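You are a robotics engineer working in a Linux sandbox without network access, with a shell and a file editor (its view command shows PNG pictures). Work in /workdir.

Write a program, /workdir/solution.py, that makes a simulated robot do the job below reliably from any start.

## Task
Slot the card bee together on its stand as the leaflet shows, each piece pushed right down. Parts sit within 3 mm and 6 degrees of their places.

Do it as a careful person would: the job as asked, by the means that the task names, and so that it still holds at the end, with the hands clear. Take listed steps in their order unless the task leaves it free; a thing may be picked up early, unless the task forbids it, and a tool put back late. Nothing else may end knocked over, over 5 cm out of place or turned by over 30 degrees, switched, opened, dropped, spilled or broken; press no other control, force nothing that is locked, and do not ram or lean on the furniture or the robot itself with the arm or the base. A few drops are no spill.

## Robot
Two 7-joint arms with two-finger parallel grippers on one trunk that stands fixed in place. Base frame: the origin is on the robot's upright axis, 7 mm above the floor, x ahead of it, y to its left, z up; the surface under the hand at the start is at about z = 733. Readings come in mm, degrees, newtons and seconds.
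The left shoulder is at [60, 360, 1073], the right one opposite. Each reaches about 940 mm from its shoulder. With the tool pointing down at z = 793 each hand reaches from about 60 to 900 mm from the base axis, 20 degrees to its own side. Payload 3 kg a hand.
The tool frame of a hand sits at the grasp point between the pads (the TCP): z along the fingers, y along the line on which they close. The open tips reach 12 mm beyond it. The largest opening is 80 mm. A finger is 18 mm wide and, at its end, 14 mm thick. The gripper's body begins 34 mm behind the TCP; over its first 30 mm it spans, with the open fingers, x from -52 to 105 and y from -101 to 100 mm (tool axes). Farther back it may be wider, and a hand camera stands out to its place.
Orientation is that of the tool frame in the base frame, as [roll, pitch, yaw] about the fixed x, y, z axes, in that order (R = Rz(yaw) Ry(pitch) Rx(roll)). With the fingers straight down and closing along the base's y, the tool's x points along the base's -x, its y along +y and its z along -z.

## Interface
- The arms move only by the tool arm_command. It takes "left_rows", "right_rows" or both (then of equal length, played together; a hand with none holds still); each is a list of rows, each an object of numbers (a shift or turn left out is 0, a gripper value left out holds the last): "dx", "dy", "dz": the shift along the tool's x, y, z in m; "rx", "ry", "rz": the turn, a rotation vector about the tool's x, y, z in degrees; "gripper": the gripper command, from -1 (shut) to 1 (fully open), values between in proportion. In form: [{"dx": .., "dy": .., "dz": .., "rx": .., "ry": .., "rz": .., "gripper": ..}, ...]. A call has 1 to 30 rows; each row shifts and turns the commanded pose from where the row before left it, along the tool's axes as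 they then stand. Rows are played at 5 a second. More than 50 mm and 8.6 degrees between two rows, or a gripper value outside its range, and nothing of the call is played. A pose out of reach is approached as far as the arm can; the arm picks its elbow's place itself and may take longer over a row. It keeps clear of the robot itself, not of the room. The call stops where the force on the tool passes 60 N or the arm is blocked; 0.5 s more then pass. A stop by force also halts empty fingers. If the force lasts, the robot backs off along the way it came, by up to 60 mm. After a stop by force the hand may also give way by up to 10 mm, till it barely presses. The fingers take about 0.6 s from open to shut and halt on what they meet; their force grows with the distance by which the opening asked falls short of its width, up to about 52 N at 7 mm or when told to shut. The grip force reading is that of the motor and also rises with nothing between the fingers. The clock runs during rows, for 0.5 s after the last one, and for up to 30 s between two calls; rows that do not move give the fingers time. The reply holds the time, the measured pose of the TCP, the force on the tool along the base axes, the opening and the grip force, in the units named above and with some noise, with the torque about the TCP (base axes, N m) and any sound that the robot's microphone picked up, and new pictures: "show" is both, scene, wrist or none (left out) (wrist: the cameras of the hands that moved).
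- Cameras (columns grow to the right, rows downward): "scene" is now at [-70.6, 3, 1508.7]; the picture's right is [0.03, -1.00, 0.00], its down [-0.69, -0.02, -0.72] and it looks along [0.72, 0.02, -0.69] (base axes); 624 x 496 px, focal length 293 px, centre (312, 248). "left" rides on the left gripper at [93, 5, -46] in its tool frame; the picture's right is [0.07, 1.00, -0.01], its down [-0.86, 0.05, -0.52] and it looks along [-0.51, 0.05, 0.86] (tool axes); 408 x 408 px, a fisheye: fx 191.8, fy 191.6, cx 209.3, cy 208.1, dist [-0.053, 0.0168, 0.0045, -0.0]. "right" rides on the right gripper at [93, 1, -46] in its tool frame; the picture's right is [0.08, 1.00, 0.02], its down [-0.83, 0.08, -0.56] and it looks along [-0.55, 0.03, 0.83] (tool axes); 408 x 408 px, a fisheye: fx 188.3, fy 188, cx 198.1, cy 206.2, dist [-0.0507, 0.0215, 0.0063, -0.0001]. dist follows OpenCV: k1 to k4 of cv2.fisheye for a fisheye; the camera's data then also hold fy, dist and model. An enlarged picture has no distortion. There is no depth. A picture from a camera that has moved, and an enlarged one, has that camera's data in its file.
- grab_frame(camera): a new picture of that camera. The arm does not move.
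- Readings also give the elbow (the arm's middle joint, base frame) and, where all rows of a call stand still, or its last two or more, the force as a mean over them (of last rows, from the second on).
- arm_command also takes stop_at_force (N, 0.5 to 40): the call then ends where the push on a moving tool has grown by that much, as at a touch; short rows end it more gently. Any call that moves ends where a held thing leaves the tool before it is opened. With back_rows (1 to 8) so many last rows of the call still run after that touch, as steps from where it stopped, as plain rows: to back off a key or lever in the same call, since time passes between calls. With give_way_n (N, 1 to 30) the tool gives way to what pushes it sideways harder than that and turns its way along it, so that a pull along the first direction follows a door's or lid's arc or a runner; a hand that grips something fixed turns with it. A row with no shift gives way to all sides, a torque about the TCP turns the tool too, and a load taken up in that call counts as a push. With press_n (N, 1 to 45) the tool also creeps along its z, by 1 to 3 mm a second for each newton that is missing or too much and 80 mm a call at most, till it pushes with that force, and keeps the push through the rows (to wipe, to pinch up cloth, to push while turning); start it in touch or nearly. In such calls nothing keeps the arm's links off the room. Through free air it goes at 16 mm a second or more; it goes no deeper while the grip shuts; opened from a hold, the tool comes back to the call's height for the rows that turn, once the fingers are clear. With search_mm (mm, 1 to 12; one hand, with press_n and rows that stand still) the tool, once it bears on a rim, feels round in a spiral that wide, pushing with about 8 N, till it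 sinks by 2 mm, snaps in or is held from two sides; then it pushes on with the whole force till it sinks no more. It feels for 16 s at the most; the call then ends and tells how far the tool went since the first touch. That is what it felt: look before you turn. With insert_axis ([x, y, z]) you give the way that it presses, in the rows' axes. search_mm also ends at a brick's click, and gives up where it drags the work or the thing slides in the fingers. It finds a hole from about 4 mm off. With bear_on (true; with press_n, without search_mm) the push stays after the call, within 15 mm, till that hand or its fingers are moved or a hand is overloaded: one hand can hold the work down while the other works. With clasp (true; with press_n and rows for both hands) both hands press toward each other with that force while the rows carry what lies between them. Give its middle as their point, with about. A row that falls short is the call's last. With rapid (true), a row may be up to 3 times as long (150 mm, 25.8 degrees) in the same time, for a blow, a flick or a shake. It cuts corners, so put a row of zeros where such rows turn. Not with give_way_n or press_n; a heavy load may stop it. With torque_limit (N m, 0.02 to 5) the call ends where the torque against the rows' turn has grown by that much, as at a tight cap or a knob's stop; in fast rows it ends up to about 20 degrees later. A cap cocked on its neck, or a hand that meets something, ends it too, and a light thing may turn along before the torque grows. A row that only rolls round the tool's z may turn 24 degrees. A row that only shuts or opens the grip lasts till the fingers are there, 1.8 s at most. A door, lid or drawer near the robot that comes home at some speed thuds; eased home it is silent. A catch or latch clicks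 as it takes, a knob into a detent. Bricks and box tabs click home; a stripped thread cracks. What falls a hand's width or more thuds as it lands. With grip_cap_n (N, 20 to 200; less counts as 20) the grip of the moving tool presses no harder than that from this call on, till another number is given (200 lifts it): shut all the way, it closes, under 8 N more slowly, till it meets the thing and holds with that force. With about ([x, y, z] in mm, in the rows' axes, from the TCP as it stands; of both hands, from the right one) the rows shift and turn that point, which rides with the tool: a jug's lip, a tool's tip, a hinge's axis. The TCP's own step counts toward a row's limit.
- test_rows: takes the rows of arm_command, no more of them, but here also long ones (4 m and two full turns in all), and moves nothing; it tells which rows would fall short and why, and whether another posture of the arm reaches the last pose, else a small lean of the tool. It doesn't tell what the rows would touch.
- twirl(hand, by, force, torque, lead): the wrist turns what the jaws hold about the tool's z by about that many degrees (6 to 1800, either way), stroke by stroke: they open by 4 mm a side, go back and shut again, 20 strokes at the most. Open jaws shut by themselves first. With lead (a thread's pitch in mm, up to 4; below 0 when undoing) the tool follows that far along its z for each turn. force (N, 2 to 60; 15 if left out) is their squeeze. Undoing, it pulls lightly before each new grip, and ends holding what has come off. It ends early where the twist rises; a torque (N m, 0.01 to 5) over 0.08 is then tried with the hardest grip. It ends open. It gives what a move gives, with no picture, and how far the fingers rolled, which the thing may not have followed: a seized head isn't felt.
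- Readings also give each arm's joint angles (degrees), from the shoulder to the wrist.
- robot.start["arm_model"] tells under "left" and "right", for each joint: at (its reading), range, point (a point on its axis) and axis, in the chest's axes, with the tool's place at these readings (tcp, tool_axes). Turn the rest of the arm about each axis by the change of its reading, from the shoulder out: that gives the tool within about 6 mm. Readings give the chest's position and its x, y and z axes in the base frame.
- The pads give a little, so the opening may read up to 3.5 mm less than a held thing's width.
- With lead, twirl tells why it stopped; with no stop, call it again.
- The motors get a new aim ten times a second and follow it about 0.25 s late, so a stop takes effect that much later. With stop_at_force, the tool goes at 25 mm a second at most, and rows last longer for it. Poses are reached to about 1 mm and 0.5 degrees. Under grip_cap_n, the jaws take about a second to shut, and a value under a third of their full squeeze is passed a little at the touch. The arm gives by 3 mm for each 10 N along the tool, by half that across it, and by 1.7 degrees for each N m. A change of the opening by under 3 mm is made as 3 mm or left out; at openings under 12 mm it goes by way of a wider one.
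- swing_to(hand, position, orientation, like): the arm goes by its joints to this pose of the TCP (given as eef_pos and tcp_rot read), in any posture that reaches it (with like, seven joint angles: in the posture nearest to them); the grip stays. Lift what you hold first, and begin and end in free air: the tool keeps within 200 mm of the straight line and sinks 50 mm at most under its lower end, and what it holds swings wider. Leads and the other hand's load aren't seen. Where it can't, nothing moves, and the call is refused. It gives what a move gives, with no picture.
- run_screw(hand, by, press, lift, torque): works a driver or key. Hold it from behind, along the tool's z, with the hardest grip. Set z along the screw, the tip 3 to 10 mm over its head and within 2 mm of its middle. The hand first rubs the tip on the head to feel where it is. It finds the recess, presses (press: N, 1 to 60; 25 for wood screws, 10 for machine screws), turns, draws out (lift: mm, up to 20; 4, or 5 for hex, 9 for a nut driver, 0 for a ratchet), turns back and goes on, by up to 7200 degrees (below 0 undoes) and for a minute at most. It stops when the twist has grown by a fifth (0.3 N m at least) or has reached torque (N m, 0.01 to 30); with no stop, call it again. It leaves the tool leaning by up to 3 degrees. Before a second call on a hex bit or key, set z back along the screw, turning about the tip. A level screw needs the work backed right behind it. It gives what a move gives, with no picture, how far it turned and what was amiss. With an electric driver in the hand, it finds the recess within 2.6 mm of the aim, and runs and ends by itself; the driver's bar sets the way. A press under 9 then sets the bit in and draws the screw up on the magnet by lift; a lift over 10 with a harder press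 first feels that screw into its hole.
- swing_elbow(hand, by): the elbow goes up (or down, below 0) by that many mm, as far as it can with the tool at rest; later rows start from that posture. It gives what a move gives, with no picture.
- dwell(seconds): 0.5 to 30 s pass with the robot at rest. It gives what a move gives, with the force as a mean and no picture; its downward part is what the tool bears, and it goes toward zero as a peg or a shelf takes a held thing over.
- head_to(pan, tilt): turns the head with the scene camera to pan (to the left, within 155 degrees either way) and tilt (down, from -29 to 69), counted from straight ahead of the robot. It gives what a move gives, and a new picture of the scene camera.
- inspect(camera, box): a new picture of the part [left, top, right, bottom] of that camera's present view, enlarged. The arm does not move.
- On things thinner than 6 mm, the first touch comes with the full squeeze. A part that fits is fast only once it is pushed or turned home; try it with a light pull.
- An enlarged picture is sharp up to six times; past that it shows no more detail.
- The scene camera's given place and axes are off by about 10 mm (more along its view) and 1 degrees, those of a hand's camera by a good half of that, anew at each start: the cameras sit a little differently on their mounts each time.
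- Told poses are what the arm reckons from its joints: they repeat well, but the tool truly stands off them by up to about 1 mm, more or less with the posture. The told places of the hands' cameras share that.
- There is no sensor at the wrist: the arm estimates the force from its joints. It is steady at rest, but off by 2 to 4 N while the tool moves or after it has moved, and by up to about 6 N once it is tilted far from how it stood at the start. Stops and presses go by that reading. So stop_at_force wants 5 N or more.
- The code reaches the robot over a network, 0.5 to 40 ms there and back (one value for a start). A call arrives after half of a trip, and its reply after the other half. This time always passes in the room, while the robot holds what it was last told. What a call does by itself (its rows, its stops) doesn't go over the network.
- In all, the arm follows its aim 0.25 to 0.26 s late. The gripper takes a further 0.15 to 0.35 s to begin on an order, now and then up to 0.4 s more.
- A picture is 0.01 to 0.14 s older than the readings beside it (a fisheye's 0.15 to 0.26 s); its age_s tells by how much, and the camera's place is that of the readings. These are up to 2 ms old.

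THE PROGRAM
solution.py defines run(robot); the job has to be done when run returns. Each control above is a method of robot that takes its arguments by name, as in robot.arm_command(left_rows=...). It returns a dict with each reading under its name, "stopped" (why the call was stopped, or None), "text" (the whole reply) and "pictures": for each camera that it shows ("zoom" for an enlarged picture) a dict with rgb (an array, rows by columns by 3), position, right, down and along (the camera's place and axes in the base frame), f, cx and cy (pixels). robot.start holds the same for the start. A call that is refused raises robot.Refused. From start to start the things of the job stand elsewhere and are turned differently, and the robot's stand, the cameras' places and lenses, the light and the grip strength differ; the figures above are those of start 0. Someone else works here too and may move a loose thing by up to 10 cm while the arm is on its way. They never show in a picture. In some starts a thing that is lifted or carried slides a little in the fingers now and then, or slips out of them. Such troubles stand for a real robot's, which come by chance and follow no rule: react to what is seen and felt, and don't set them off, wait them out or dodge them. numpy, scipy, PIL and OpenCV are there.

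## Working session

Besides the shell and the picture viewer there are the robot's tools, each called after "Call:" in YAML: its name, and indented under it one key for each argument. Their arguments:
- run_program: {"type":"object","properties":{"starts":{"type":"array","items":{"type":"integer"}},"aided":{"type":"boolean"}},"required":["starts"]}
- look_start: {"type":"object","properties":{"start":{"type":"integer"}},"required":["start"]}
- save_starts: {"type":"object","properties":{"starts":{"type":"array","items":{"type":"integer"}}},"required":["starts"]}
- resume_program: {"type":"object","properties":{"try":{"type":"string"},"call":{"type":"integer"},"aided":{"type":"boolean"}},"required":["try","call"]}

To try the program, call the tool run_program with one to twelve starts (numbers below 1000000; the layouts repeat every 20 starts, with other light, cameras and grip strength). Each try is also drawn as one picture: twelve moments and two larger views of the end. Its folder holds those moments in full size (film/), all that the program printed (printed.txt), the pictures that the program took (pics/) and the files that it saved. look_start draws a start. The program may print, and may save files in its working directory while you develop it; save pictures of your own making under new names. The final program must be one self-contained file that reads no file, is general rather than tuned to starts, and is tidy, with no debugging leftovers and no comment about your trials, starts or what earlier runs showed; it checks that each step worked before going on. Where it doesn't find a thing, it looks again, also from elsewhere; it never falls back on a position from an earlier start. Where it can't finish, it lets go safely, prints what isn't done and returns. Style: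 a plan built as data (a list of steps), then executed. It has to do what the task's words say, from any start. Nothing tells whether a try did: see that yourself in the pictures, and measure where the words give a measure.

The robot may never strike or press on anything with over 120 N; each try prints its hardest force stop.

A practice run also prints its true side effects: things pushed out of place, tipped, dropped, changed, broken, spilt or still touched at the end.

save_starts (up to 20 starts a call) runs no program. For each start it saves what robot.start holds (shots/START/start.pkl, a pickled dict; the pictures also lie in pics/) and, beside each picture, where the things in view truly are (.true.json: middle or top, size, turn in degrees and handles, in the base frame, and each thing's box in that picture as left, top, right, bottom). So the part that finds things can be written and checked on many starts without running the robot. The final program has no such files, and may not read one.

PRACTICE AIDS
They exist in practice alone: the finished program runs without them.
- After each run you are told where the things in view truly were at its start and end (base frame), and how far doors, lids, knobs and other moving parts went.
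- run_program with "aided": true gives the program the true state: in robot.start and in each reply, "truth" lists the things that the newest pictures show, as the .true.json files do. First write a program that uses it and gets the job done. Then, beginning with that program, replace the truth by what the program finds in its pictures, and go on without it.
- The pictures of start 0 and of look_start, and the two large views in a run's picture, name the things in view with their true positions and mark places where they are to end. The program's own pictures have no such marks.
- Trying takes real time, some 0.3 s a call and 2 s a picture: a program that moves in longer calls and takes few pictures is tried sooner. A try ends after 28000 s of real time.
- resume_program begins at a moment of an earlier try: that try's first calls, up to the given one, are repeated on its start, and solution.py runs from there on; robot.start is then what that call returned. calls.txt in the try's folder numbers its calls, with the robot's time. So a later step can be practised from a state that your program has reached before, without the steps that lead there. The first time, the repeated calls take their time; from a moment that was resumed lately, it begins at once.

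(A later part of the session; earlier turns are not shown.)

```bash
cd /workdir && wc -l src/*.py dev/harness.py && cat src/a_geometry.py
```

```text
   331 src/a_geometry.py
   353 src/b_vision.py
   142 src/c_robot.py
   451 src/d_scene.py
   448 src/e_handling.py
   389 src/f_job.py
    63 dev/harness.py
  2177 total
"""Slots the card bee together on its stand, in the order of the leaflet.

The left arm builds; the right one sets out the stand and lends its camera as a second eye.
Every thing is found by fitting a model of its outline to the pictures. Cards are only ever held
by their faces: one that has fallen flat is slid over the table's edge and taken from there.
Lengths are in mm and angles in degrees; a pose is a 4 x 4 matrix. The job is the list PLAN at
the end of this file.
"""
import contextlib
import itertools
from collections import Counter, namedtuple

import cv2
import numpy as np
from scipy.linalg import expm, logm
from scipy.ndimage import gaussian_filter
from scipy.sparse.csgraph import dijkstra
from scipy.spatial.transform import Rotation


class Trouble(Exception):
    """A step did not work out."""


# ---------------------------------------------------------------------------- poses

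UP = np.array([0.0, 0.0, 1.0])


def shift(x=0.0, y=0.0, z=0.0):
    pose = np.eye(4)
    pose[:3, 3] = x, y, z
    return pose


def turn(axis, degrees):
    pose = np.eye(4)
    pose[:3, :3] = Rotation.from_euler(axis, degrees, degrees=True).as_matrix()
    return pose


def turn_onto(start, end):
    """The least turn that takes one direction to another."""
    pose = np.eye(4)
    pose[:3, :3] = Rotation.align_vectors([end], [start])[0].as_matrix()
    return pose


def about(point, rotation):
    return shift(*point) @ rotation @ shift(*-point)


def poses_from(steps):
    """The pose for each row of three shifts and a rotation vector."""
    steps = np.asarray(steps, float)
    poses = np.zeros(steps.shape[:-1] + (4, 4))
    poses[..., :3, :3] = Rotation.from_rotvec(steps[..., 3:], degrees=True).as_matrix()
    poses[..., :3, 3] = steps[..., :3]
    poses[..., 3, 3] = 1
    return poses


def step_between(start, end):
    """Shifts and rotation vector that lead from one pose to another, in the axes of the first."""
    step = np.linalg.inv(start) @ end
    return np.r_[step[:3, 3], Rotation.from_matrix(step[:3, :3]).as_rotvec(degrees=True)]


def poses_along(start, end, length, angle):
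    """Poses on the straight way to `end`, no more than `length` and `angle` apart."""
    step = step_between(start, end)
    count = int(np.ceil(max(norm(step[:3]) / length, norm(step[3:]) / angle, 1)))
    return list(start @ poses_from(np.outer(np.arange(1, count + 1) / count, step)))


def moved(pose, points):
    return np.asarray(points, float) @ pose[:3, :3].T + pose[:3, 3]


def swept(poses, points):
    """The points as moved by each of the poses."""
    poses = np.asarray(poses)
    return points @ poses[:, :3, :3].transpose(0, 2, 1) + poses[:, None, :3, 3]


def norm(vectors):
    return np.linalg.norm(vectors, axis=-1)


def unit(vectors):
    return vectors / np.maximum(norm(vectors), 1e-9)[..., None]


def heading_of(vector):
    return np.degrees(np.arctan2(vector[1], vector[0]))


def angle_between(first, second):
    return np.degrees(np.arccos(np.clip(first @ second, -1, 1)))


def towards(heading):
    return turn("z", heading)[:3, 0]


def wrapped(degrees):
    return (degrees + 180) % 360 - 180


# ---------------------------------------------------------------------------- shapes

TABLE, WOOD, GREEN, YELLOW, BLACK, RED, WHITE, RIM, OWN, FOREIGN = range(10)
CUT = 255
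CARD = 3.0

# Points on a shape's surface: the normal of their face, the way into that face, and its colour.
Marks = namedtuple("Marks", "points normals inward colours")


def marks(points, normal, inward, colour):
    return Marks(points, np.broadcast_to(normal, points.shape), np.broadcast_to(inward, points.shape),
                 np.broadcast_to(colour, len(points)))


def joined(several):
    return Marks(*(np.concatenate(column) for column in zip(*several)))


def chosen(some, which):
    return Marks(*(column[which] for column in some))


def outward(beyond):
    """The distance from a box, negative inside it, of points that lie so far beyond its sides."""
    return norm(np.maximum(beyond, 0)) + np.minimum(beyond.max(axis=-1), 0)


class Box:
    """A block between bounds in x, y and z."""

    def __init__(self, x, y, z, colour=WHITE, spacing=4.0):
        self.low, self.high = np.sort([x, y, z], axis=1).T.astype(float)
        edges, faces, axes = [], [], np.eye(3)
        middle, half = (self.low + self.high) / 2, (self.high - self.low) / 2

        def ticks(axis, step):
            count = max(2, round(2 * half[axis] / step))
            return np.outer((np.arange(count) + 0.5) / count * 2 - 1, half * axes[axis])

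        for (a, b, c), sign in itertools.product(itertools.permutations(range(3)), (-1, 1)):
            normal = sign * axes[a]
            centre = middle + half * normal
            for inward in (axes[b], -axes[b]):
                edges.append(marks(centre - half * inward + ticks(c, spacing), normal, inward, colour))
            if b < c:
                grid = ticks(b, 2 * spacing)[:, None] + ticks(c, 2 * spacing)
                faces.append(marks(centre + grid.reshape(-1, 3), normal, 0.0, colour))
        self.edges, self.faces = joined(edges), joined(faces)

    def distance(self, points):
        return outward(np.maximum(self.low - points, points - self.high))

    def crossing(self, eye, points):
        """The shares of the way at which the lines from `eye` to the points enter and leave the bounds."""
        rays = points - eye + 1e-9
        first, second = (self.low + 0.2 - eye) / rays, (self.high - 0.2 - eye) / rays
        return (np.maximum(np.minimum(first, second).max(axis=1), 0),
                np.minimum(np.maximum(first, second).min(axis=1), 1))

    def hit(self, eye, points):
        """The share of the way at which each line of sight is blocked; 1 where it is free."""
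        enter, leave = self.crossing(eye, points)
        return np.where(enter < leave, enter, 1.0)


class Card(Box):
    """A flat piece in the x-z plane, made by painting and cutting polygons in turn."""

    GRAIN = 0.125

    def __init__(self, layers):
        corners = np.vstack([polygon for _, polygon in layers])
        self.origin = corners.min(axis=0) - 4
        paint = np.full((np.ptp(corners, axis=0)[::-1] / self.GRAIN + 64).astype(int), CUT, np.uint8)
        for colour, polygon in layers:
            cv2.fillPoly(paint, [np.rint((polygon - self.origin) / self.GRAIN).astype(np.int32)], colour)
        solid = np.uint8(paint != CUT)
        self.field = self.GRAIN * (cv2.distanceTransform(1 - solid, cv2.DIST_L2, 5)
                                   - cv2.distanceTransform(solid, cv2.DIST_L2, 5))
        rows, columns = np.nonzero(self.field[::28, ::28] < -0.7)
        inner, inner_colours = self.lifted(np.c_[columns, rows] * 28), paint[rows * 28, columns * 28]
        rim, rim_inward = self.outline(solid)
        patches = [(colour, *self.outline(np.uint8(paint == colour))) for colour in np.unique(paint)[:-1]]
        edges, faces = [], []
        for normal in np.array([[0.0, 1, 0], [0.0, -1, 0]]):
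            offset = normal * CARD / 2
            edges.append(marks(rim + offset, -rim_inward, -normal, RIM))
            edges += [marks(points + offset, normal, inward, colour) for colour, points, inward in patches]
            faces.append(marks(inner + offset, normal, 0.0, inner_colours))
        self.edges, self.faces = joined(edges), joined(faces)
        self.low, self.high = self.edges.points.min(axis=0), self.edges.points.max(axis=0)

    def lifted(self, cells):
        return np.insert(cells * self.GRAIN + self.origin, 1, 0.0, axis=1)

    def outline(self, mask):
        """Points along the border of a mask, and the way into the mask at each."""
        points, along = [], []
        for contour in cv2.findContours(mask, cv2.RETR_LIST, cv2.CHAIN_APPROX_NONE)[0]:
            line = self.lifted(contour[:, 0])
            points.append(line[6::14])
            along.append((np.roll(line, -6, axis=0) - np.roll(line, 6, axis=0))[6::14])
        return np.vstack(points), unit(np.cross([0, 1, 0], np.vstack(along)))

    def flat_distance(self, points):
        cells = np.rint((points[..., ::2] - self.origin) / self.GRAIN).astype(int)
        inside = np.clip(cells, 0, np.array(self.field.shape[::-1]) - 1)
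        return self.field[inside[..., 1], inside[..., 0]] + norm(cells - inside) * self.GRAIN

    def distance(self, points):
        return outward(np.stack([self.flat_distance(points), np.abs(points[..., 1]) - CARD / 2], axis=-1))

    def hit(self, eye, points):
        enter, leave = self.crossing(eye, points)
        near = np.flatnonzero(enter < leave)
        shares = np.linspace(enter[near], leave[near], 12)[..., None]
        near = near[(self.flat_distance(eye + shares * (points[near] - eye)) < -0.3).any(axis=0)]
        result = np.ones(len(points))
        result[near] = enter[near]
        return result


class Shape:
    """Solids that are fast to each other."""

    def __init__(self, name, *solids):
        self.name, self.solids = name, solids
        self.edges = joined([solid.edges for solid in solids])
        self.faces = joined([solid.faces for solid in solids])
        points = np.vstack([self.edges.points, self.faces.points])
        self.skin = points[np.unique(np.rint(points / 2), axis=0, return_index=True)[1]]
        self.middle = self.faces.points.mean(axis=0)
        self.low, self.high = points.min(axis=0), points.max(axis=0)
        self.radius = norm(self.high - self.low) / 2

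    def probes(self):
        """Marks all over one side of the shape, and just outside its first solid, where its colours should end."""
        plate = self.solids[0]
        broad = np.argmin(plate.high - plate.low)
        halo = marks(plate.edges.points - 7 * plate.edges.inward, plate.edges.normals, 0.0, FOREIGN)
        halo = chosen(halo, (plate.distance(halo.points) > 6) & (halo.normals[:, broad] > 0))
        return joined([chosen(self.faces, self.faces.normals[:, broad] >= 0), halo])

    def distance(self, points):
        return np.min([solid.distance(points) for solid in self.solids], axis=0)

    def hit(self, eye, points):
        return np.min([solid.hit(eye, points) for solid in self.solids], axis=0)


def oval(x, z, half_width, half_height):
    angles = np.radians(np.arange(0, 360, 3))
    return np.c_[x + half_width * np.cos(angles), z + half_height * np.sin(angles)]


def oblong(x0, x1, z0, z1):
    return np.array([(x0, z0), (x1, z0), (x1, z1), (x0, z1)], float)


def mirrored(half):
    return np.array(half + [(-x, z) for x, z in reversed(half)], float)


def slot(x, end, mouth):
    """The cut for an upright slot with a chamfered mouth."""
    out = np.sign(mouth - end)
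    return CUT, mirrored([(1.8, end), (1.8, mouth - 4 * out), (5.8, mouth + 4 * out)]) + (x, 0)


def disc(name, colour, radius, *more):
    flat = -0.86 * radius
    return Shape(name, Card([(colour, np.maximum(oval(0, 0, radius, radius), (-radius, flat))),
                             slot(0, 0, flat), *more]))


def holder(x, y, length, across):
    """The rails and end blocks that hold one piece upright on the rack."""
    half = length / 2
    spans = [((-half, half), (side * 2.3, side * 6.1)) for side in (-1, 1)]
    spans += [((side * half, side * (half + 3.5)), (-6.1, 6.1)) for side in (-1, 1)]
    return [Box(np.add(x, span[across]), np.add(y, span[1 - across]), (8, 20), WOOD, 5) for span in spans]


ABDOMEN, HEAD = oval(0, 0, 70, 27), oval(-89, 0, 26, 25)
TAB = np.array([(-32, 0), (-32, -59), (-30, -61), (6, -61), (8, -59), (8, 0)])
BODY = Shape("body", Card([
    (BLACK, ABDOMEN), (BLACK, HEAD), (BLACK, TAB), (BLACK, np.array([(66, -7), (87, 0), (66, 7)])),
    (GREEN, np.minimum(TAB, (8, -27))), (YELLOW, np.minimum(HEAD, (-67.5, 25))),
    *((YELLOW, np.clip(ABDOMEN, (x - 12, -25), (x + 12, 27))[np.abs(ABDOMEN[:, 0] - x) < 15]) for x in (-24, 24)),
    *(slot(x, 0, 27 * np.sqrt(1 - (x / 70) ** 2)) for x in (-48, -24, 0, 24, 48)), slot(-88, 12, 25)]))
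LARGE_DISC = disc("large black disc", BLACK, 38, slot(-17, 22, 35), slot(17, 22, 35))
YELLOW_DISC = disc("yellow disc", YELLOW, 34)
SMALL_DISC = disc("small black disc", BLACK, 27)
FEELERS = Shape("feeler piece", Card([
    (RED, mirrored([(11, -12), (11, 18), (21.7, 42), (16.5, 43), (5.2, 18)])),
    (RED, oval(-19, 43, 7, 7)), (RED, oval(19, 43, 7, 7)), slot(0, 0, -12)]))
WING = Shape("wing", Card([
    (WHITE, mirrored([(13.5, -12), (13.5, 3.5), (25.5, 25.3)])), (WHITE, oval(0, 39, 29, 29)), slot(0, 0, -12)]))

# What stands on the rack: the piece, where its holder is, the holder's length, and whether it runs along y.
STOCK = [(WING, -85, 35, 30, 0), (WING, 0, 35, 30, 0), (BODY, -10, 96, 42, 0), (FEELERS, 118, 10, 25, 1),
         (YELLOW_DISC, -15, -62, 62, 1), (YELLOW_DISC, 75, -62, 62, 1), (LARGE_DISC, -60, -62, 68, 1),
         (SMALL_DISC, -105, -62, 51, 1), (SMALL_DISC, 30, -62, 51, 1)]
BOARD = Box((-140, 140), (-117.5, 117.5), (1, 8), WOOD, 3)
RACK = Shape("rack", BOARD, *(box for _, *place in STOCK for box in holder(*place)))
STAND = Shape("stand", Box((-70, 70), (-45, 45), (1.5, 12.7), WOOD, 4),
              Box((-32.2, 32.2), (-13.8, 13.8), (14.5, 32), GREEN, 2))

# The table, reckoned from its front left corner; only the two edges that meet there are looked for.
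SLAB = Shape("table", Box((0, 1000), (-2000, 0), (-400, 0), TABLE, 100))
SLAB.edges = joined([marks(np.linspace((0, 0, 0), (0, -1200, 0), 400), UP, (1.0, 0, 0), TABLE),
                     marks(np.linspace((0, 0, 0), (450, 0, 0), 150), UP, (0, -1.0, 0), TABLE)])

PAD = Shape("pad", Box((-8.8, 8.8), (0, 9.4), (-6.6, 8.7), BLACK, 0.7))
FINGER = Shape("finger", Box((-9, 9), (0, 14.5), (-7, 12), BLACK, 2), Box((-10, 10), (8, 18), (-9, -5), spacing=2),
               Box((-10, 10), (10, 22), (-15, -9), spacing=2), Box((-10, 10), (12, 26), (-34, -15), spacing=2))
PALM = Shape("palm", Box((-23, 23), (-102, 102), (-60, -34), spacing=5),
             Box((-54, 34), (-102, 102), (-110, -56), spacing=8), Box((-55, 55), (-55, 55), (-260, -100), spacing=15),
             Box((72, 116), (-22, 26), (-85, -34), BLACK, 5), Box((30, 100), (-8, 12), (-125, -70), BLACK, 15))
LINK = Shape("arm", Box((-75, 75), (-75, 75), (-70, 200), WHITE, 100), Box((-75, 75), (-75, 75), (200, 470), BLACK, 100))
TIP = 12.0
```

```bash
cd /workdir && cat src/b_vision.py src/c_robot.py
```

```text
# ---------------------------------------------------------------------------- what is where

class Frame:
    """A pose that rides on another frame, or stands in the base frame."""

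    def __init__(self, parent=None, local=None):
        self.parent = parent
        self.local = np.eye(4) if local is None else local

    @property
    def pose(self):
        return self.local if self.parent is None else self.parent.pose @ self.local

    @property
    def place(self):
        return self.pose[:3, 3]

    def put(self, pose, parent):
        self.parent = parent
        self.local = pose if parent is None else np.linalg.inv(parent.pose) @ pose

    def rides_on(self, frame):
        return self is frame or (self.parent is not None and self.parent.rides_on(frame))


class Size:
    """The factor by which things are larger than their shapes."""

    value = 1.0


class Part(Frame):
    """A thing in the room."""

    def __init__(self, shape, size=Size, parent=None, local=None):
        super().__init__(parent, local)
        self.shape, self.size = shape, size

    def outside(self, points):
        return moved(self.pose, np.multiply(points, self.size.value))

    def inside(self, points):
        return moved(np.linalg.inv(self.pose), points) / self.size.value

    def distance(self, points):
        return self.shape.distance(self.inside(points)) * self.size.value

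    def hit(self, eye, points):
        return self.shape.hit(self.inside(eye), self.inside(points))

    @property
    def middle(self):
        return self.outside(self.shape.middle)

    @property
    def skin(self):
        return self.outside(self.shape.skin)

    @property
    def upper_normal(self):
        """The normal of a card's upper face."""
        normal = self.pose[:3, 1]
        return normal if normal[2] >= 0 else -normal


# ---------------------------------------------------------------------------- pictures

# Each colour as logarithms, measured against the table: red to green, green to blue, brightness;
# then how widely each of the three varies.
PALETTE = {
    TABLE: ((0.00, 0.00, -0.10), (0.019, 0.032, 0.30)),
    WOOD: ((0.30, 0.33, -0.40), (0.07, 0.15, 0.40)),
    GREEN: ((-0.52, 0.50, -0.50), (0.17, 0.16, 0.45)),
    YELLOW: ((0.32, 1.40, -0.42), (0.07, 0.45, 0.38)),
    BLACK: ((0.14, 0.00, -1.52), (0.07, 0.10, 0.30)),
    RED: ((1.05, 0.22, -1.30), (0.22, 0.30, 0.40)),
    WHITE: ((0.08, -0.045, 0.00), (0.04, 0.05, 0.28)),
    RIM: ((0.14, 0.02, -0.60), (0.06, 0.08, 0.55)),
}


def sample(image, pixels):
    """The image's values at these places (last axis: column, row); zero outside it."""
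    flat = np.float32(pixels).reshape(-1, 2)
    padded = np.resize(flat, (len(flat) // 1024 + 1, 1024, 2))
    values = cv2.remap(image, padded, None, cv2.INTER_LINEAR)
    return values.reshape((-1,) + image.shape[2:])[:len(flat)].reshape(pixels.shape[:-1] + image.shape[2:])


def pixels_of(lens, local):
    """Where points, given in a camera's axes, show in its picture."""
    if lens.get("model") == "fisheye":
        angle = np.arctan2(norm(local[..., :2]), local[..., 2])
        flat = unit(local[..., :2]) * (angle * np.polyval([*lens["dist"][::-1], 1], angle ** 2))[..., None]
    else:
        flat = local[..., :2] / np.maximum(local[..., 2:], 1.0)
    return flat * (lens["f"], lens.get("fy", lens["f"])) + (lens["cx"], lens["cy"])


def camera_pose(picture):
    pose = shift(*picture["position"])
    pose[:3, :3] = Rotation.from_matrix(np.c_[picture["right"], picture["down"], picture["along"]]).as_matrix()
    return pose


class Camera:
    """What is learnt about one camera: how it sits on its mount, and how the table looks to it."""

    def __init__(self):
        self.mount = Frame()
        self.table_tint = np.array([-0.06, 0.12, 5.0])


class View:
    """One picture, with the hands as they stood; `stance` is the error of the arm that held the camera."""

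    def __init__(self, picture, camera, hands, things, table_points):
        self.lens, self.camera, self.hands, self.stance = picture, camera, hands, Frame()
        self.told = camera_pose(picture)
        self.image = cv2.GaussianBlur(np.float32(picture["rgb"]), (0, 0), 0.7) + 8
        self.extent = np.array(self.image.shape[1::-1])
        self.colours = self.classify(table_points[self.shows(table_points, things + hands)])

    @property
    def pose(self):
        return self.stance.local @ self.told @ self.camera.mount.local

    @property
    def eye(self):
        return self.pose[:3, 3]

    def pixels(self, points):
        return pixels_of(self.lens, moved(np.linalg.inv(self.pose), points))

    def frames(self, pixels):
        return ((pixels > 3) & (pixels < self.extent - 4)).all(axis=-1)

    def shows(self, points, things):
        """Which of the points are in the picture and behind none of the things."""
        seen = self.frames(self.pixels(points))
        for thing in things:
            seen[seen] = thing.hit(self.eye, points[seen]) == 1
        return seen

    def classify(self, bare_points):
        """For each colour, a map of how likely each pixel has it; the bare table sets the balance."""
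        red, green, blue = cv2.split(np.log(self.image))
        tints = cv2.merge([red - green, green - blue, green])
        bare = sample(tints, self.pixels(bare_points))
        bare = bare[(np.abs(bare - self.camera.table_tint) < (0.15, 0.25, 0.7)).all(axis=1)]
        if len(bare) > 15:
            crowding = (np.abs(bare[:, None, :2] - bare[::len(bare) // 200 + 1, :2]) < 0.02).all(axis=2).sum(axis=1)
            self.camera.table_tint = np.median(bare[crowding >= np.median(crowding)], axis=0)
        tints -= np.float32(self.camera.table_tint)
        odds = np.array([(1 + (((tints - mean) / spread) ** 2).sum(axis=-1) / 6) ** -4.5 / spread.prod()
                         for mean, spread in np.float32(list(PALETTE.values()))])
        chances = odds / (odds[:RIM].sum(axis=0) + 1e-4)
        chances[RIM] = odds[RIM] / (odds[[RIM, WOOD, GREEN, YELLOW, RED]].sum(axis=0) + 0.2 * odds[TABLE] + 1e-4)
        return chances

    def colour_at(self, colours, pixels):
        cells = np.clip(np.rint(pixels).astype(int), 0, self.extent - 1)
        return self.colours[colours, cells[..., 1], cells[..., 0]]


# ---------------------------------------------------------------------------- fitting outlines

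# Edge points of a part in one view: the pixels by which each moves across its edge per mm of each
# base axis, and the offsets and strengths of the picture's edges nearby.
Matches = namedtuple("Matches", "part view points gains offsets strengths")


def match_edges(part, view, things, reach):
    """Looks for the picture's edges within `reach` mm of the part's visible edges."""
    edges, axes = part.shape.edges, part.pose[:3, :3]
    points, normals = part.outside(edges.points), edges.normals @ axes.T
    keep = (unit(view.eye - points) * normals).sum(axis=1) > 0.2
    keep[keep] = view.shows(points[keep] + 0.3 * normals[keep], things)
    points, normals, colours = points[keep], normals[keep], edges.colours[keep]
    inward = edges.inward[keep] @ axes.T
    pixels = view.pixels(points)
    slopes = (view.pixels(points[:, None] + 0.01 * np.eye(3)) - pixels[:, None]) / 0.01
    along = unit(np.einsum("nij,ni->nj", slopes, np.cross(normals, inward)))
    across = along[:, ::-1] * (1, -1)
    across *= -np.sign(np.einsum("nij,ni,nj->n", slopes, inward, across))[:, None]
    gains = np.einsum("nij,nj->ni", slopes, across)

    half = int(np.clip(reach * norm(gains).max(initial=0), 5, 70)) + 3
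    steps = np.arange(-half, half + 1.0)
    lines = pixels[:, None] + steps[:, None] * across[:, None]
    profile = sum(sample(view.image, lines + side * along[:, None]) for side in (-1.5, 0, 1.5)) / 3
    contrast = norm(profile[:, 2:] - profile[:, :-2]) * view.frames(lines[:, 1:-1])
    before, peak, after = contrast[:, :-2], contrast[:, 1:-1], contrast[:, 2:]
    strengths = ((peak > before) & (peak >= after)) * peak ** 2 / (peak ** 2 + (3 + 0.05 * norm(profile[:, 2:-2])) ** 2)
    offsets = steps[2:-2] + np.clip((after - before) / (2 * (2 * peak - before - after) + 1e-9), -0.5, 0.5)
    own = view.colour_at(colours[:, None], lines)
    strengths *= 0.15 + 0.85 * own[:, :-4] * (1 - 0.5 * own[:, 4:])
    best = np.argsort(-strengths, axis=1)[:, :5]
    return Matches(part, view, points, gains,
                   np.take_along_axis(offsets, best, 1), np.take_along_axis(strengths, best, 1))


def leverage(found, frame):
    """How far the matched points move across their edges for each shift and turn of the frame."""
    if isinstance(frame, Size):
        return (found.gains * (found.points - found.part.place)).sum(1, keepdims=True) * (found.part.size is frame)
    sign, pose = float(found.part.rides_on(frame)), frame.pose
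    if frame is found.view.camera.mount:
        sign, pose = -1.0, found.view.pose
    elif frame is found.view.stance:
        sign = -1.0
    arms = np.radians(np.cross(found.points - pose[:3, 3], found.gains))
    return sign * np.hstack([found.gains @ pose[:3, :3], arms @ pose[:3, :3]])


def best_change(levers, offsets, strengths, done, starts):
    """The change, in units of its spread, that lays most model edges on picture edges."""
    levers, offsets, strengths = np.float32(levers), np.float32(offsets), np.float32(strengths)

    def weigh(changes, blur):
        misses = offsets - (np.float32(changes) @ levers.T)[..., None]
        weights = strengths * np.exp(-np.minimum(0.5 * (misses / blur) ** 2, 20))
        total = weights.sum(axis=-1) + 0.1
        merit = 0.3 * np.log(total).sum(axis=-1) - 0.5 * ((changes + done) ** 2).sum(axis=-1)
        return merit, 1 - 0.1 / total, (weights * misses).sum(axis=-1) / total

    changes = starts
    widest = max(1.5, np.abs(offsets).max(initial=0) / 4)
    for blur, keep in ((8.0, 24), (4.0, 20), (2.5, 14), (1.5, 8), (0.8, 4)):
        if blur > widest:
            continue
        changes = changes[np.argsort(-weigh(changes, blur)[0])[:keep]]
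        for _ in range(4):
            _, trust, pull = weigh(changes, blur)
            stiffness = 0.3 / blur ** 2 * (levers.T * trust[:, None]) @ levers + np.eye(len(done))
            force = 0.3 / blur ** 2 * pull @ levers - changes - done
            changes = changes + np.linalg.solve(stiffness, force[..., None])[..., 0]
    return changes[np.argmax(weigh(changes, 0.8)[0])]


def fit(sights, free, things, reach, tries=200):
    """Moves the free frames, each within its spreads, till the parts' edges lie on those of the views."""
    free = {frame: np.atleast_1d(spread).astype(float) for frame, spread in free.items()}
    spreads = np.concatenate(list(free.values()))
    used = spreads > 0
    done = np.zeros(used.sum())
    for starts, span in ((tries, reach), (1, 1.0)):
        found = [match_edges(part, view, things + view.hands, span) for part, view in sights]
        levers = np.vstack([np.hstack([leverage(one, frame) for frame in free]) for one in found]) * spreads
        guesses = np.random.default_rng(0).normal(size=(starts, len(done))) * np.linspace(0, 1.2, starts)[:, None]
        change = np.zeros(len(spreads))
        change[used] = best_change(levers[:, used], np.vstack([one.offsets for one in found]),
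                                   np.vstack([one.strengths for one in found]), done, guesses)
        done += change[used]
        for frame, step in zip(free, np.split(change * spreads, np.cumsum([len(s) for s in free.values()]))):
            if isinstance(frame, Size):
                frame.value *= 1 + step[0]
            else:
                frame.local = frame.local @ poses_from(step)


def agreement(part, views, things):
    """The share of the part's visible edges that the views bear out."""
    found = [match_edges(part, view, things + view.hands, 0) for view in views]
    borne = np.concatenate([((np.abs(one.offsets) < np.maximum(1.3, 0.4 * norm(one.gains))[:, None])
                             * np.minimum(one.strengths / 0.3, 1)).max(axis=1) for one in found])
    return borne.sum() / (len(borne) + 5)


def colour_share(part, views, things):
    """The share of the part's visible faces that has the right colour in the views."""
    faces = part.shape.faces
    points, normals = part.outside(faces.points), faces.normals @ part.pose[:3, :3].T
    right, total = 3.75, 5.0
    for view in views:
        weights = (unit(view.eye - points) * normals).sum(axis=1) - 0.25
        seen = weights > 0
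        seen[seen] = view.shows(points[seen] + 0.3 * normals[seen], things + view.hands)
        right += weights[seen] @ (view.colour_at(faces.colours[seen], view.pixels(points[seen])) > 0.2)
        total += weights[seen].sum()
    return right / total


# ---------------------------------------------------------------------------- searching by colour

class Evidence:
    """What a view says for and against a part's colours at each pixel, given the other things."""

    CELL = 3

    def __init__(self, view, part, others):
        self.view = view
        lens, size, own = view.lens, view.extent // self.CELL, np.unique(part.shape.faces.colours)
        chances = np.array([cv2.resize(chance, size, interpolation=cv2.INTER_AREA) for chance in view.colours])
        columns, rows = np.meshgrid(*((np.arange(count) + 0.5) * self.CELL - 0.5 for count in size))
        rays = unit(np.dstack([columns - lens["cx"], rows - lens["cy"], np.full(rows.shape, lens["f"])]))
        ends = moved(view.pose, 3000 * rays.reshape(-1, 3))
        self.depth, explained = np.full(rows.shape, 3000.0), np.zeros(chances.shape, bool)
        for thing in others + view.hands:
            depth = 3000 * thing.hit(view.eye, ends).reshape(rows.shape)
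            self.depth = np.minimum(self.depth, depth)
            explained[np.unique(thing.shape.faces.colours)] |= depth < 3000
        votes = np.minimum(chances - 0.35, ~explained)
        any_own = votes[own].max(axis=0)
        self.maps = np.array([*(votes + any_own) / 2, any_own, -(chances * ~explained)[own].sum(axis=0)])

    def read(self, colours, points):
        """What speaks for these colours at points given in the camera's axes, and which of the points show."""
        pixels = pixels_of(self.view.lens, points)
        inside = self.view.frames(pixels)
        columns, rows = np.moveaxis(np.int32(pixels * inside[..., None] / self.CELL), -1, 0)
        seen = inside & (norm(points) < self.depth[rows, columns] + 3)
        return self.maps[colours, rows, columns] * seen, seen

    def score(self, probes, poses):
        """For each pose, how much of the part shows in the right colour, less what shows in a wrong one."""
        local = np.float32(np.linalg.inv(self.view.pose) @ poses)
        points = swept(local, np.float32(probes.points))
        facing = np.abs((np.float32(probes.normals) @ local[:, :3, :3].transpose(0, 2, 1) * unit(points)).sum(axis=-1))
        return (self.read(probes.colours, points)[0] * facing).mean(axis=1)


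def traces_in(evidence, grid):
    """For each point of a grid, how well the views agree on the part's colours there."""
    votes, seen = zip(*(one.read(OWN, moved(np.linalg.inv(one.view.pose), grid)) for one in evidence))
    return np.maximum(np.sum(votes, axis=0) / (np.sum(seen, axis=0) + 1), 0) ** 2


def search(part, evidence, guesses, spread, count=3):
    """The poses near the guesses, best first and apart from each other, that suit the colours best."""
    random, probes = np.random.default_rng(0), part.shape.probes()
    probes = chosen(probes._replace(points=probes.points * part.size.value), random.permutation(len(probes.points)))
    centre = shift(*part.shape.middle * part.size.value)

    def ranked(poses, points):
        return poses[np.argsort(-sum(one.score(chosen(probes, slice(points)), poses) for one in evidence))]

    def apart(poses, gap, keep):
        kept, spots = [], swept(poses, probes.points[:12])
        while len(poses) and len(kept) < keep:
            kept.append(poses[0])
            far = norm(spots - spots[0]).mean(axis=1) > gap
            poses, spots = poses[far], spots[far]
        return np.array(kept)

    poses = apart(ranked(ranked(guesses, 60)[:len(guesses) // 12], 400), 12, 6 * count)
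    for share in np.geomspace(1.2, 0.15, 9):
        steps = poses_from(random.normal(size=(60, 6)) * np.multiply(spread, share) * (np.arange(60) > 0)[:, None])
        poses = (poses[:, None] @ centre @ steps @ np.linalg.inv(centre)).reshape(-1, 4, 4)
        poses = apart(ranked(poses, 400), 5 + 5 * share, max(count, round(5 * count * share)))
    return poses[:count]


# ---------------------------------------------------------------------------- the arms

REACH = 778.0


def pointing_down(place, heading):
    """The tool pose with the fingers straight down and the hand's camera towards `heading`."""
    return shift(*place) @ turn("z", heading) @ turn("x", 180)


def pressing(spot, heading, lean):
    """The tool pose in which the finger tips rest on the spot by one edge, slanting towards `heading`."""
    return pointing_down(spot, heading) @ turn("y", lean) @ shift(x=FINGER.high[0] * np.sign(lean), z=-TIP)


def hand_heading(pose):
    return heading_of(pose[:3, 0] + np.cross(UP, pose[:3, 1]))


def hand_tilt(pose):
    return angle_between(pose[:3, 2], -UP)


def wrist_of(pose):
    return moved(pose, (0, 0, -210))


def hand_parts(pose, opening):
    fingers = [Part(FINGER, local=pose @ turn("z", side) @ shift(y=opening / 2)) for side in (0, 180)]
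    return fingers + [Part(PALM, local=pose)]


class Arm:
    """One arm. Every move starts from the measured pose, so errors do not add up."""

    def __init__(self, robot, name):
        self.robot, self.name = robot, name
        self.side = 1 if name == "left" else -1
        self.shoulder = np.array([60.0, 360.0 * self.side, 1073.0])
        self.tool, self.swaying = Frame(), False
        self.read(robot.start)
        self.lens = robot.start["pictures"][name]
        self.camera_in_tool = np.linalg.inv(self.tool.pose) @ camera_pose(self.lens)

    def read(self, reply):
        self.tool.local = shift(*reply[self.name + "_eef_pos"]) @ turn("xyz", reply[self.name + "_tcp_rot"])
        self.opening = reply[self.name + "_grip_width"]
        self.force = np.array(reply[self.name + "_ft_force"])
        self.elbow = np.array(reply[self.name + "_elbow"])
        self.joints = reply[self.name + "_joint angles"]

    @property
    def parts(self):
        """The two fingers, the palm and the links, as they stand now."""
        ends = self.shoulder, wrist_of(self.tool.pose)
        return hand_parts(self.tool.pose, self.opening) + [
            Part(LINK, local=shift(*self.elbow) @ turn_onto(UP, end - self.elbow)) for end in ends]

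    def play(self, rows, **options):
        """Plays the rows; False if they were stopped."""
        for first in range(0, len(rows), 30):
            reply = self.robot.arm_command(**{self.name + "_rows": rows[first:first + 30]}, **options)
            self.read(reply)
            self.swaying = any(abs(rows[-1].get(axis, 0)) > 0.002 for axis in ("dx", "dy", "dz"))
            if reply["stopped"]:
                return False
        return True

    def poses_between(self, start, end, pace, twist):
        """Poses on the straight way to `end`, turning the way round that the wrist allows."""
        swing = self.wrist_turn(end) - self.wrist_turn(start) + self.bearing(end) - self.bearing(start)
        if abs(swing) < 120:
            return poses_along(start, end, pace, twist)
        halfway = shift(*(end - start)[:3, 3] / 2) @ about(start[:3, 3], turn("z", swing / 2)) @ start
        return poses_along(start, halfway, pace, twist) + poses_along(halfway, end, pace, twist)

    def rows_through(self, start, waypoints, pace, twist):
        poses = [start]
        for waypoint in waypoints:
            poses += self.poses_between(poses[-1], waypoint, pace, twist)
        steps = [step_between(*pair) / (1000, 1000, 1000, 1, 1, 1) for pair in itertools.pairwise(poses)]
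        return [dict(zip(("dx", "dy", "dz", "rx", "ry", "rz"), step.tolist())) for step in steps]

    def move(self, *waypoints, pace=40.0, twist=8.0, **options):
        """Moves through the poses by `pace` mm and `twist` degrees a row; False if it was stopped."""
        return self.play(self.rows_through(self.tool.pose, waypoints, pace, twist), **options)

    def go(self, *waypoints, **options):
        """Moves where nothing should stop the arm."""
        if not self.move(*waypoints, **options):
            raise Trouble(f"the {self.name} arm was stopped on its way")
        if norm(self.tool.place - waypoints[-1][:3, 3]) > 12:
            raise Trouble(f"the {self.name} arm fell short of its aim")

    def rise(self, height, pace):
        self.go(shift(z=height) @ self.tool.pose, pace=pace)

    def settle(self, pose, within=(0.35, 0.35, 0.8)):
        """Corrects what is left of a move."""
        for _ in range(4):
            miss = np.abs(step_between(self.tool.pose, pose))
            if (miss[:3] < within).all() and miss[3:].max() < 0.6:
                return
            self.go(pose, pace=5)

    def grip(self, opening, **options):
        if not opening or abs(opening - self.opening) > 1:
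            self.play([{"gripper": opening / 40 - 1}], **options)

    def straighten(self, pose):
        """Swings the arm back to its plain posture, with the elbow on top, if the upper arm has twisted."""
        if abs(self.joints[2]) > 45:
            before = self.joints  # DEBUG
            plain = [-self.side * self.bearing(pose), 0, 0, 135, 0, 50, self.side * self.wrist_turn(pose) - 45]
            with contextlib.suppress(self.robot.Refused):
                self.read(self.robot.swing_to(
                    hand=self.name, position=pose[:3, 3].tolist(), like=np.array(plain).tolist(),
                    orientation=Rotation.from_matrix(pose[:3, :3]).as_euler("xyz", degrees=True).tolist()))
            DEBUG('straighten', self.name, before, self.joints)

    def raise_elbow(self):
        with contextlib.suppress(self.robot.Refused):
            self.read(self.robot.swing_elbow(hand=self.name, by=200))

    def bearing(self, pose):
        return heading_of(pose[:3, 3] - self.shoulder)

    def wrist_turn(self, pose):
        """How far the wrist is turned from the middle of its range with the tool at this pose."""
        return wrapped(hand_heading(pose) - self.bearing(pose) - (180 - 45 * self.side))

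    def distance_to(self, place):
        return norm((place - self.shoulder)[..., :2])

    def reaches(self, pose):
        return 270 < self.distance_to(wrist_of(pose)) < REACH + 15 and abs(self.wrist_turn(pose)) < 150

    def could_follow(self, waypoints):
        rows = self.rows_through(self.tool.pose, waypoints, 2000, 90)
        return "short" not in self.robot.test_rows(**{self.name + "_rows": rows})["text"]
```

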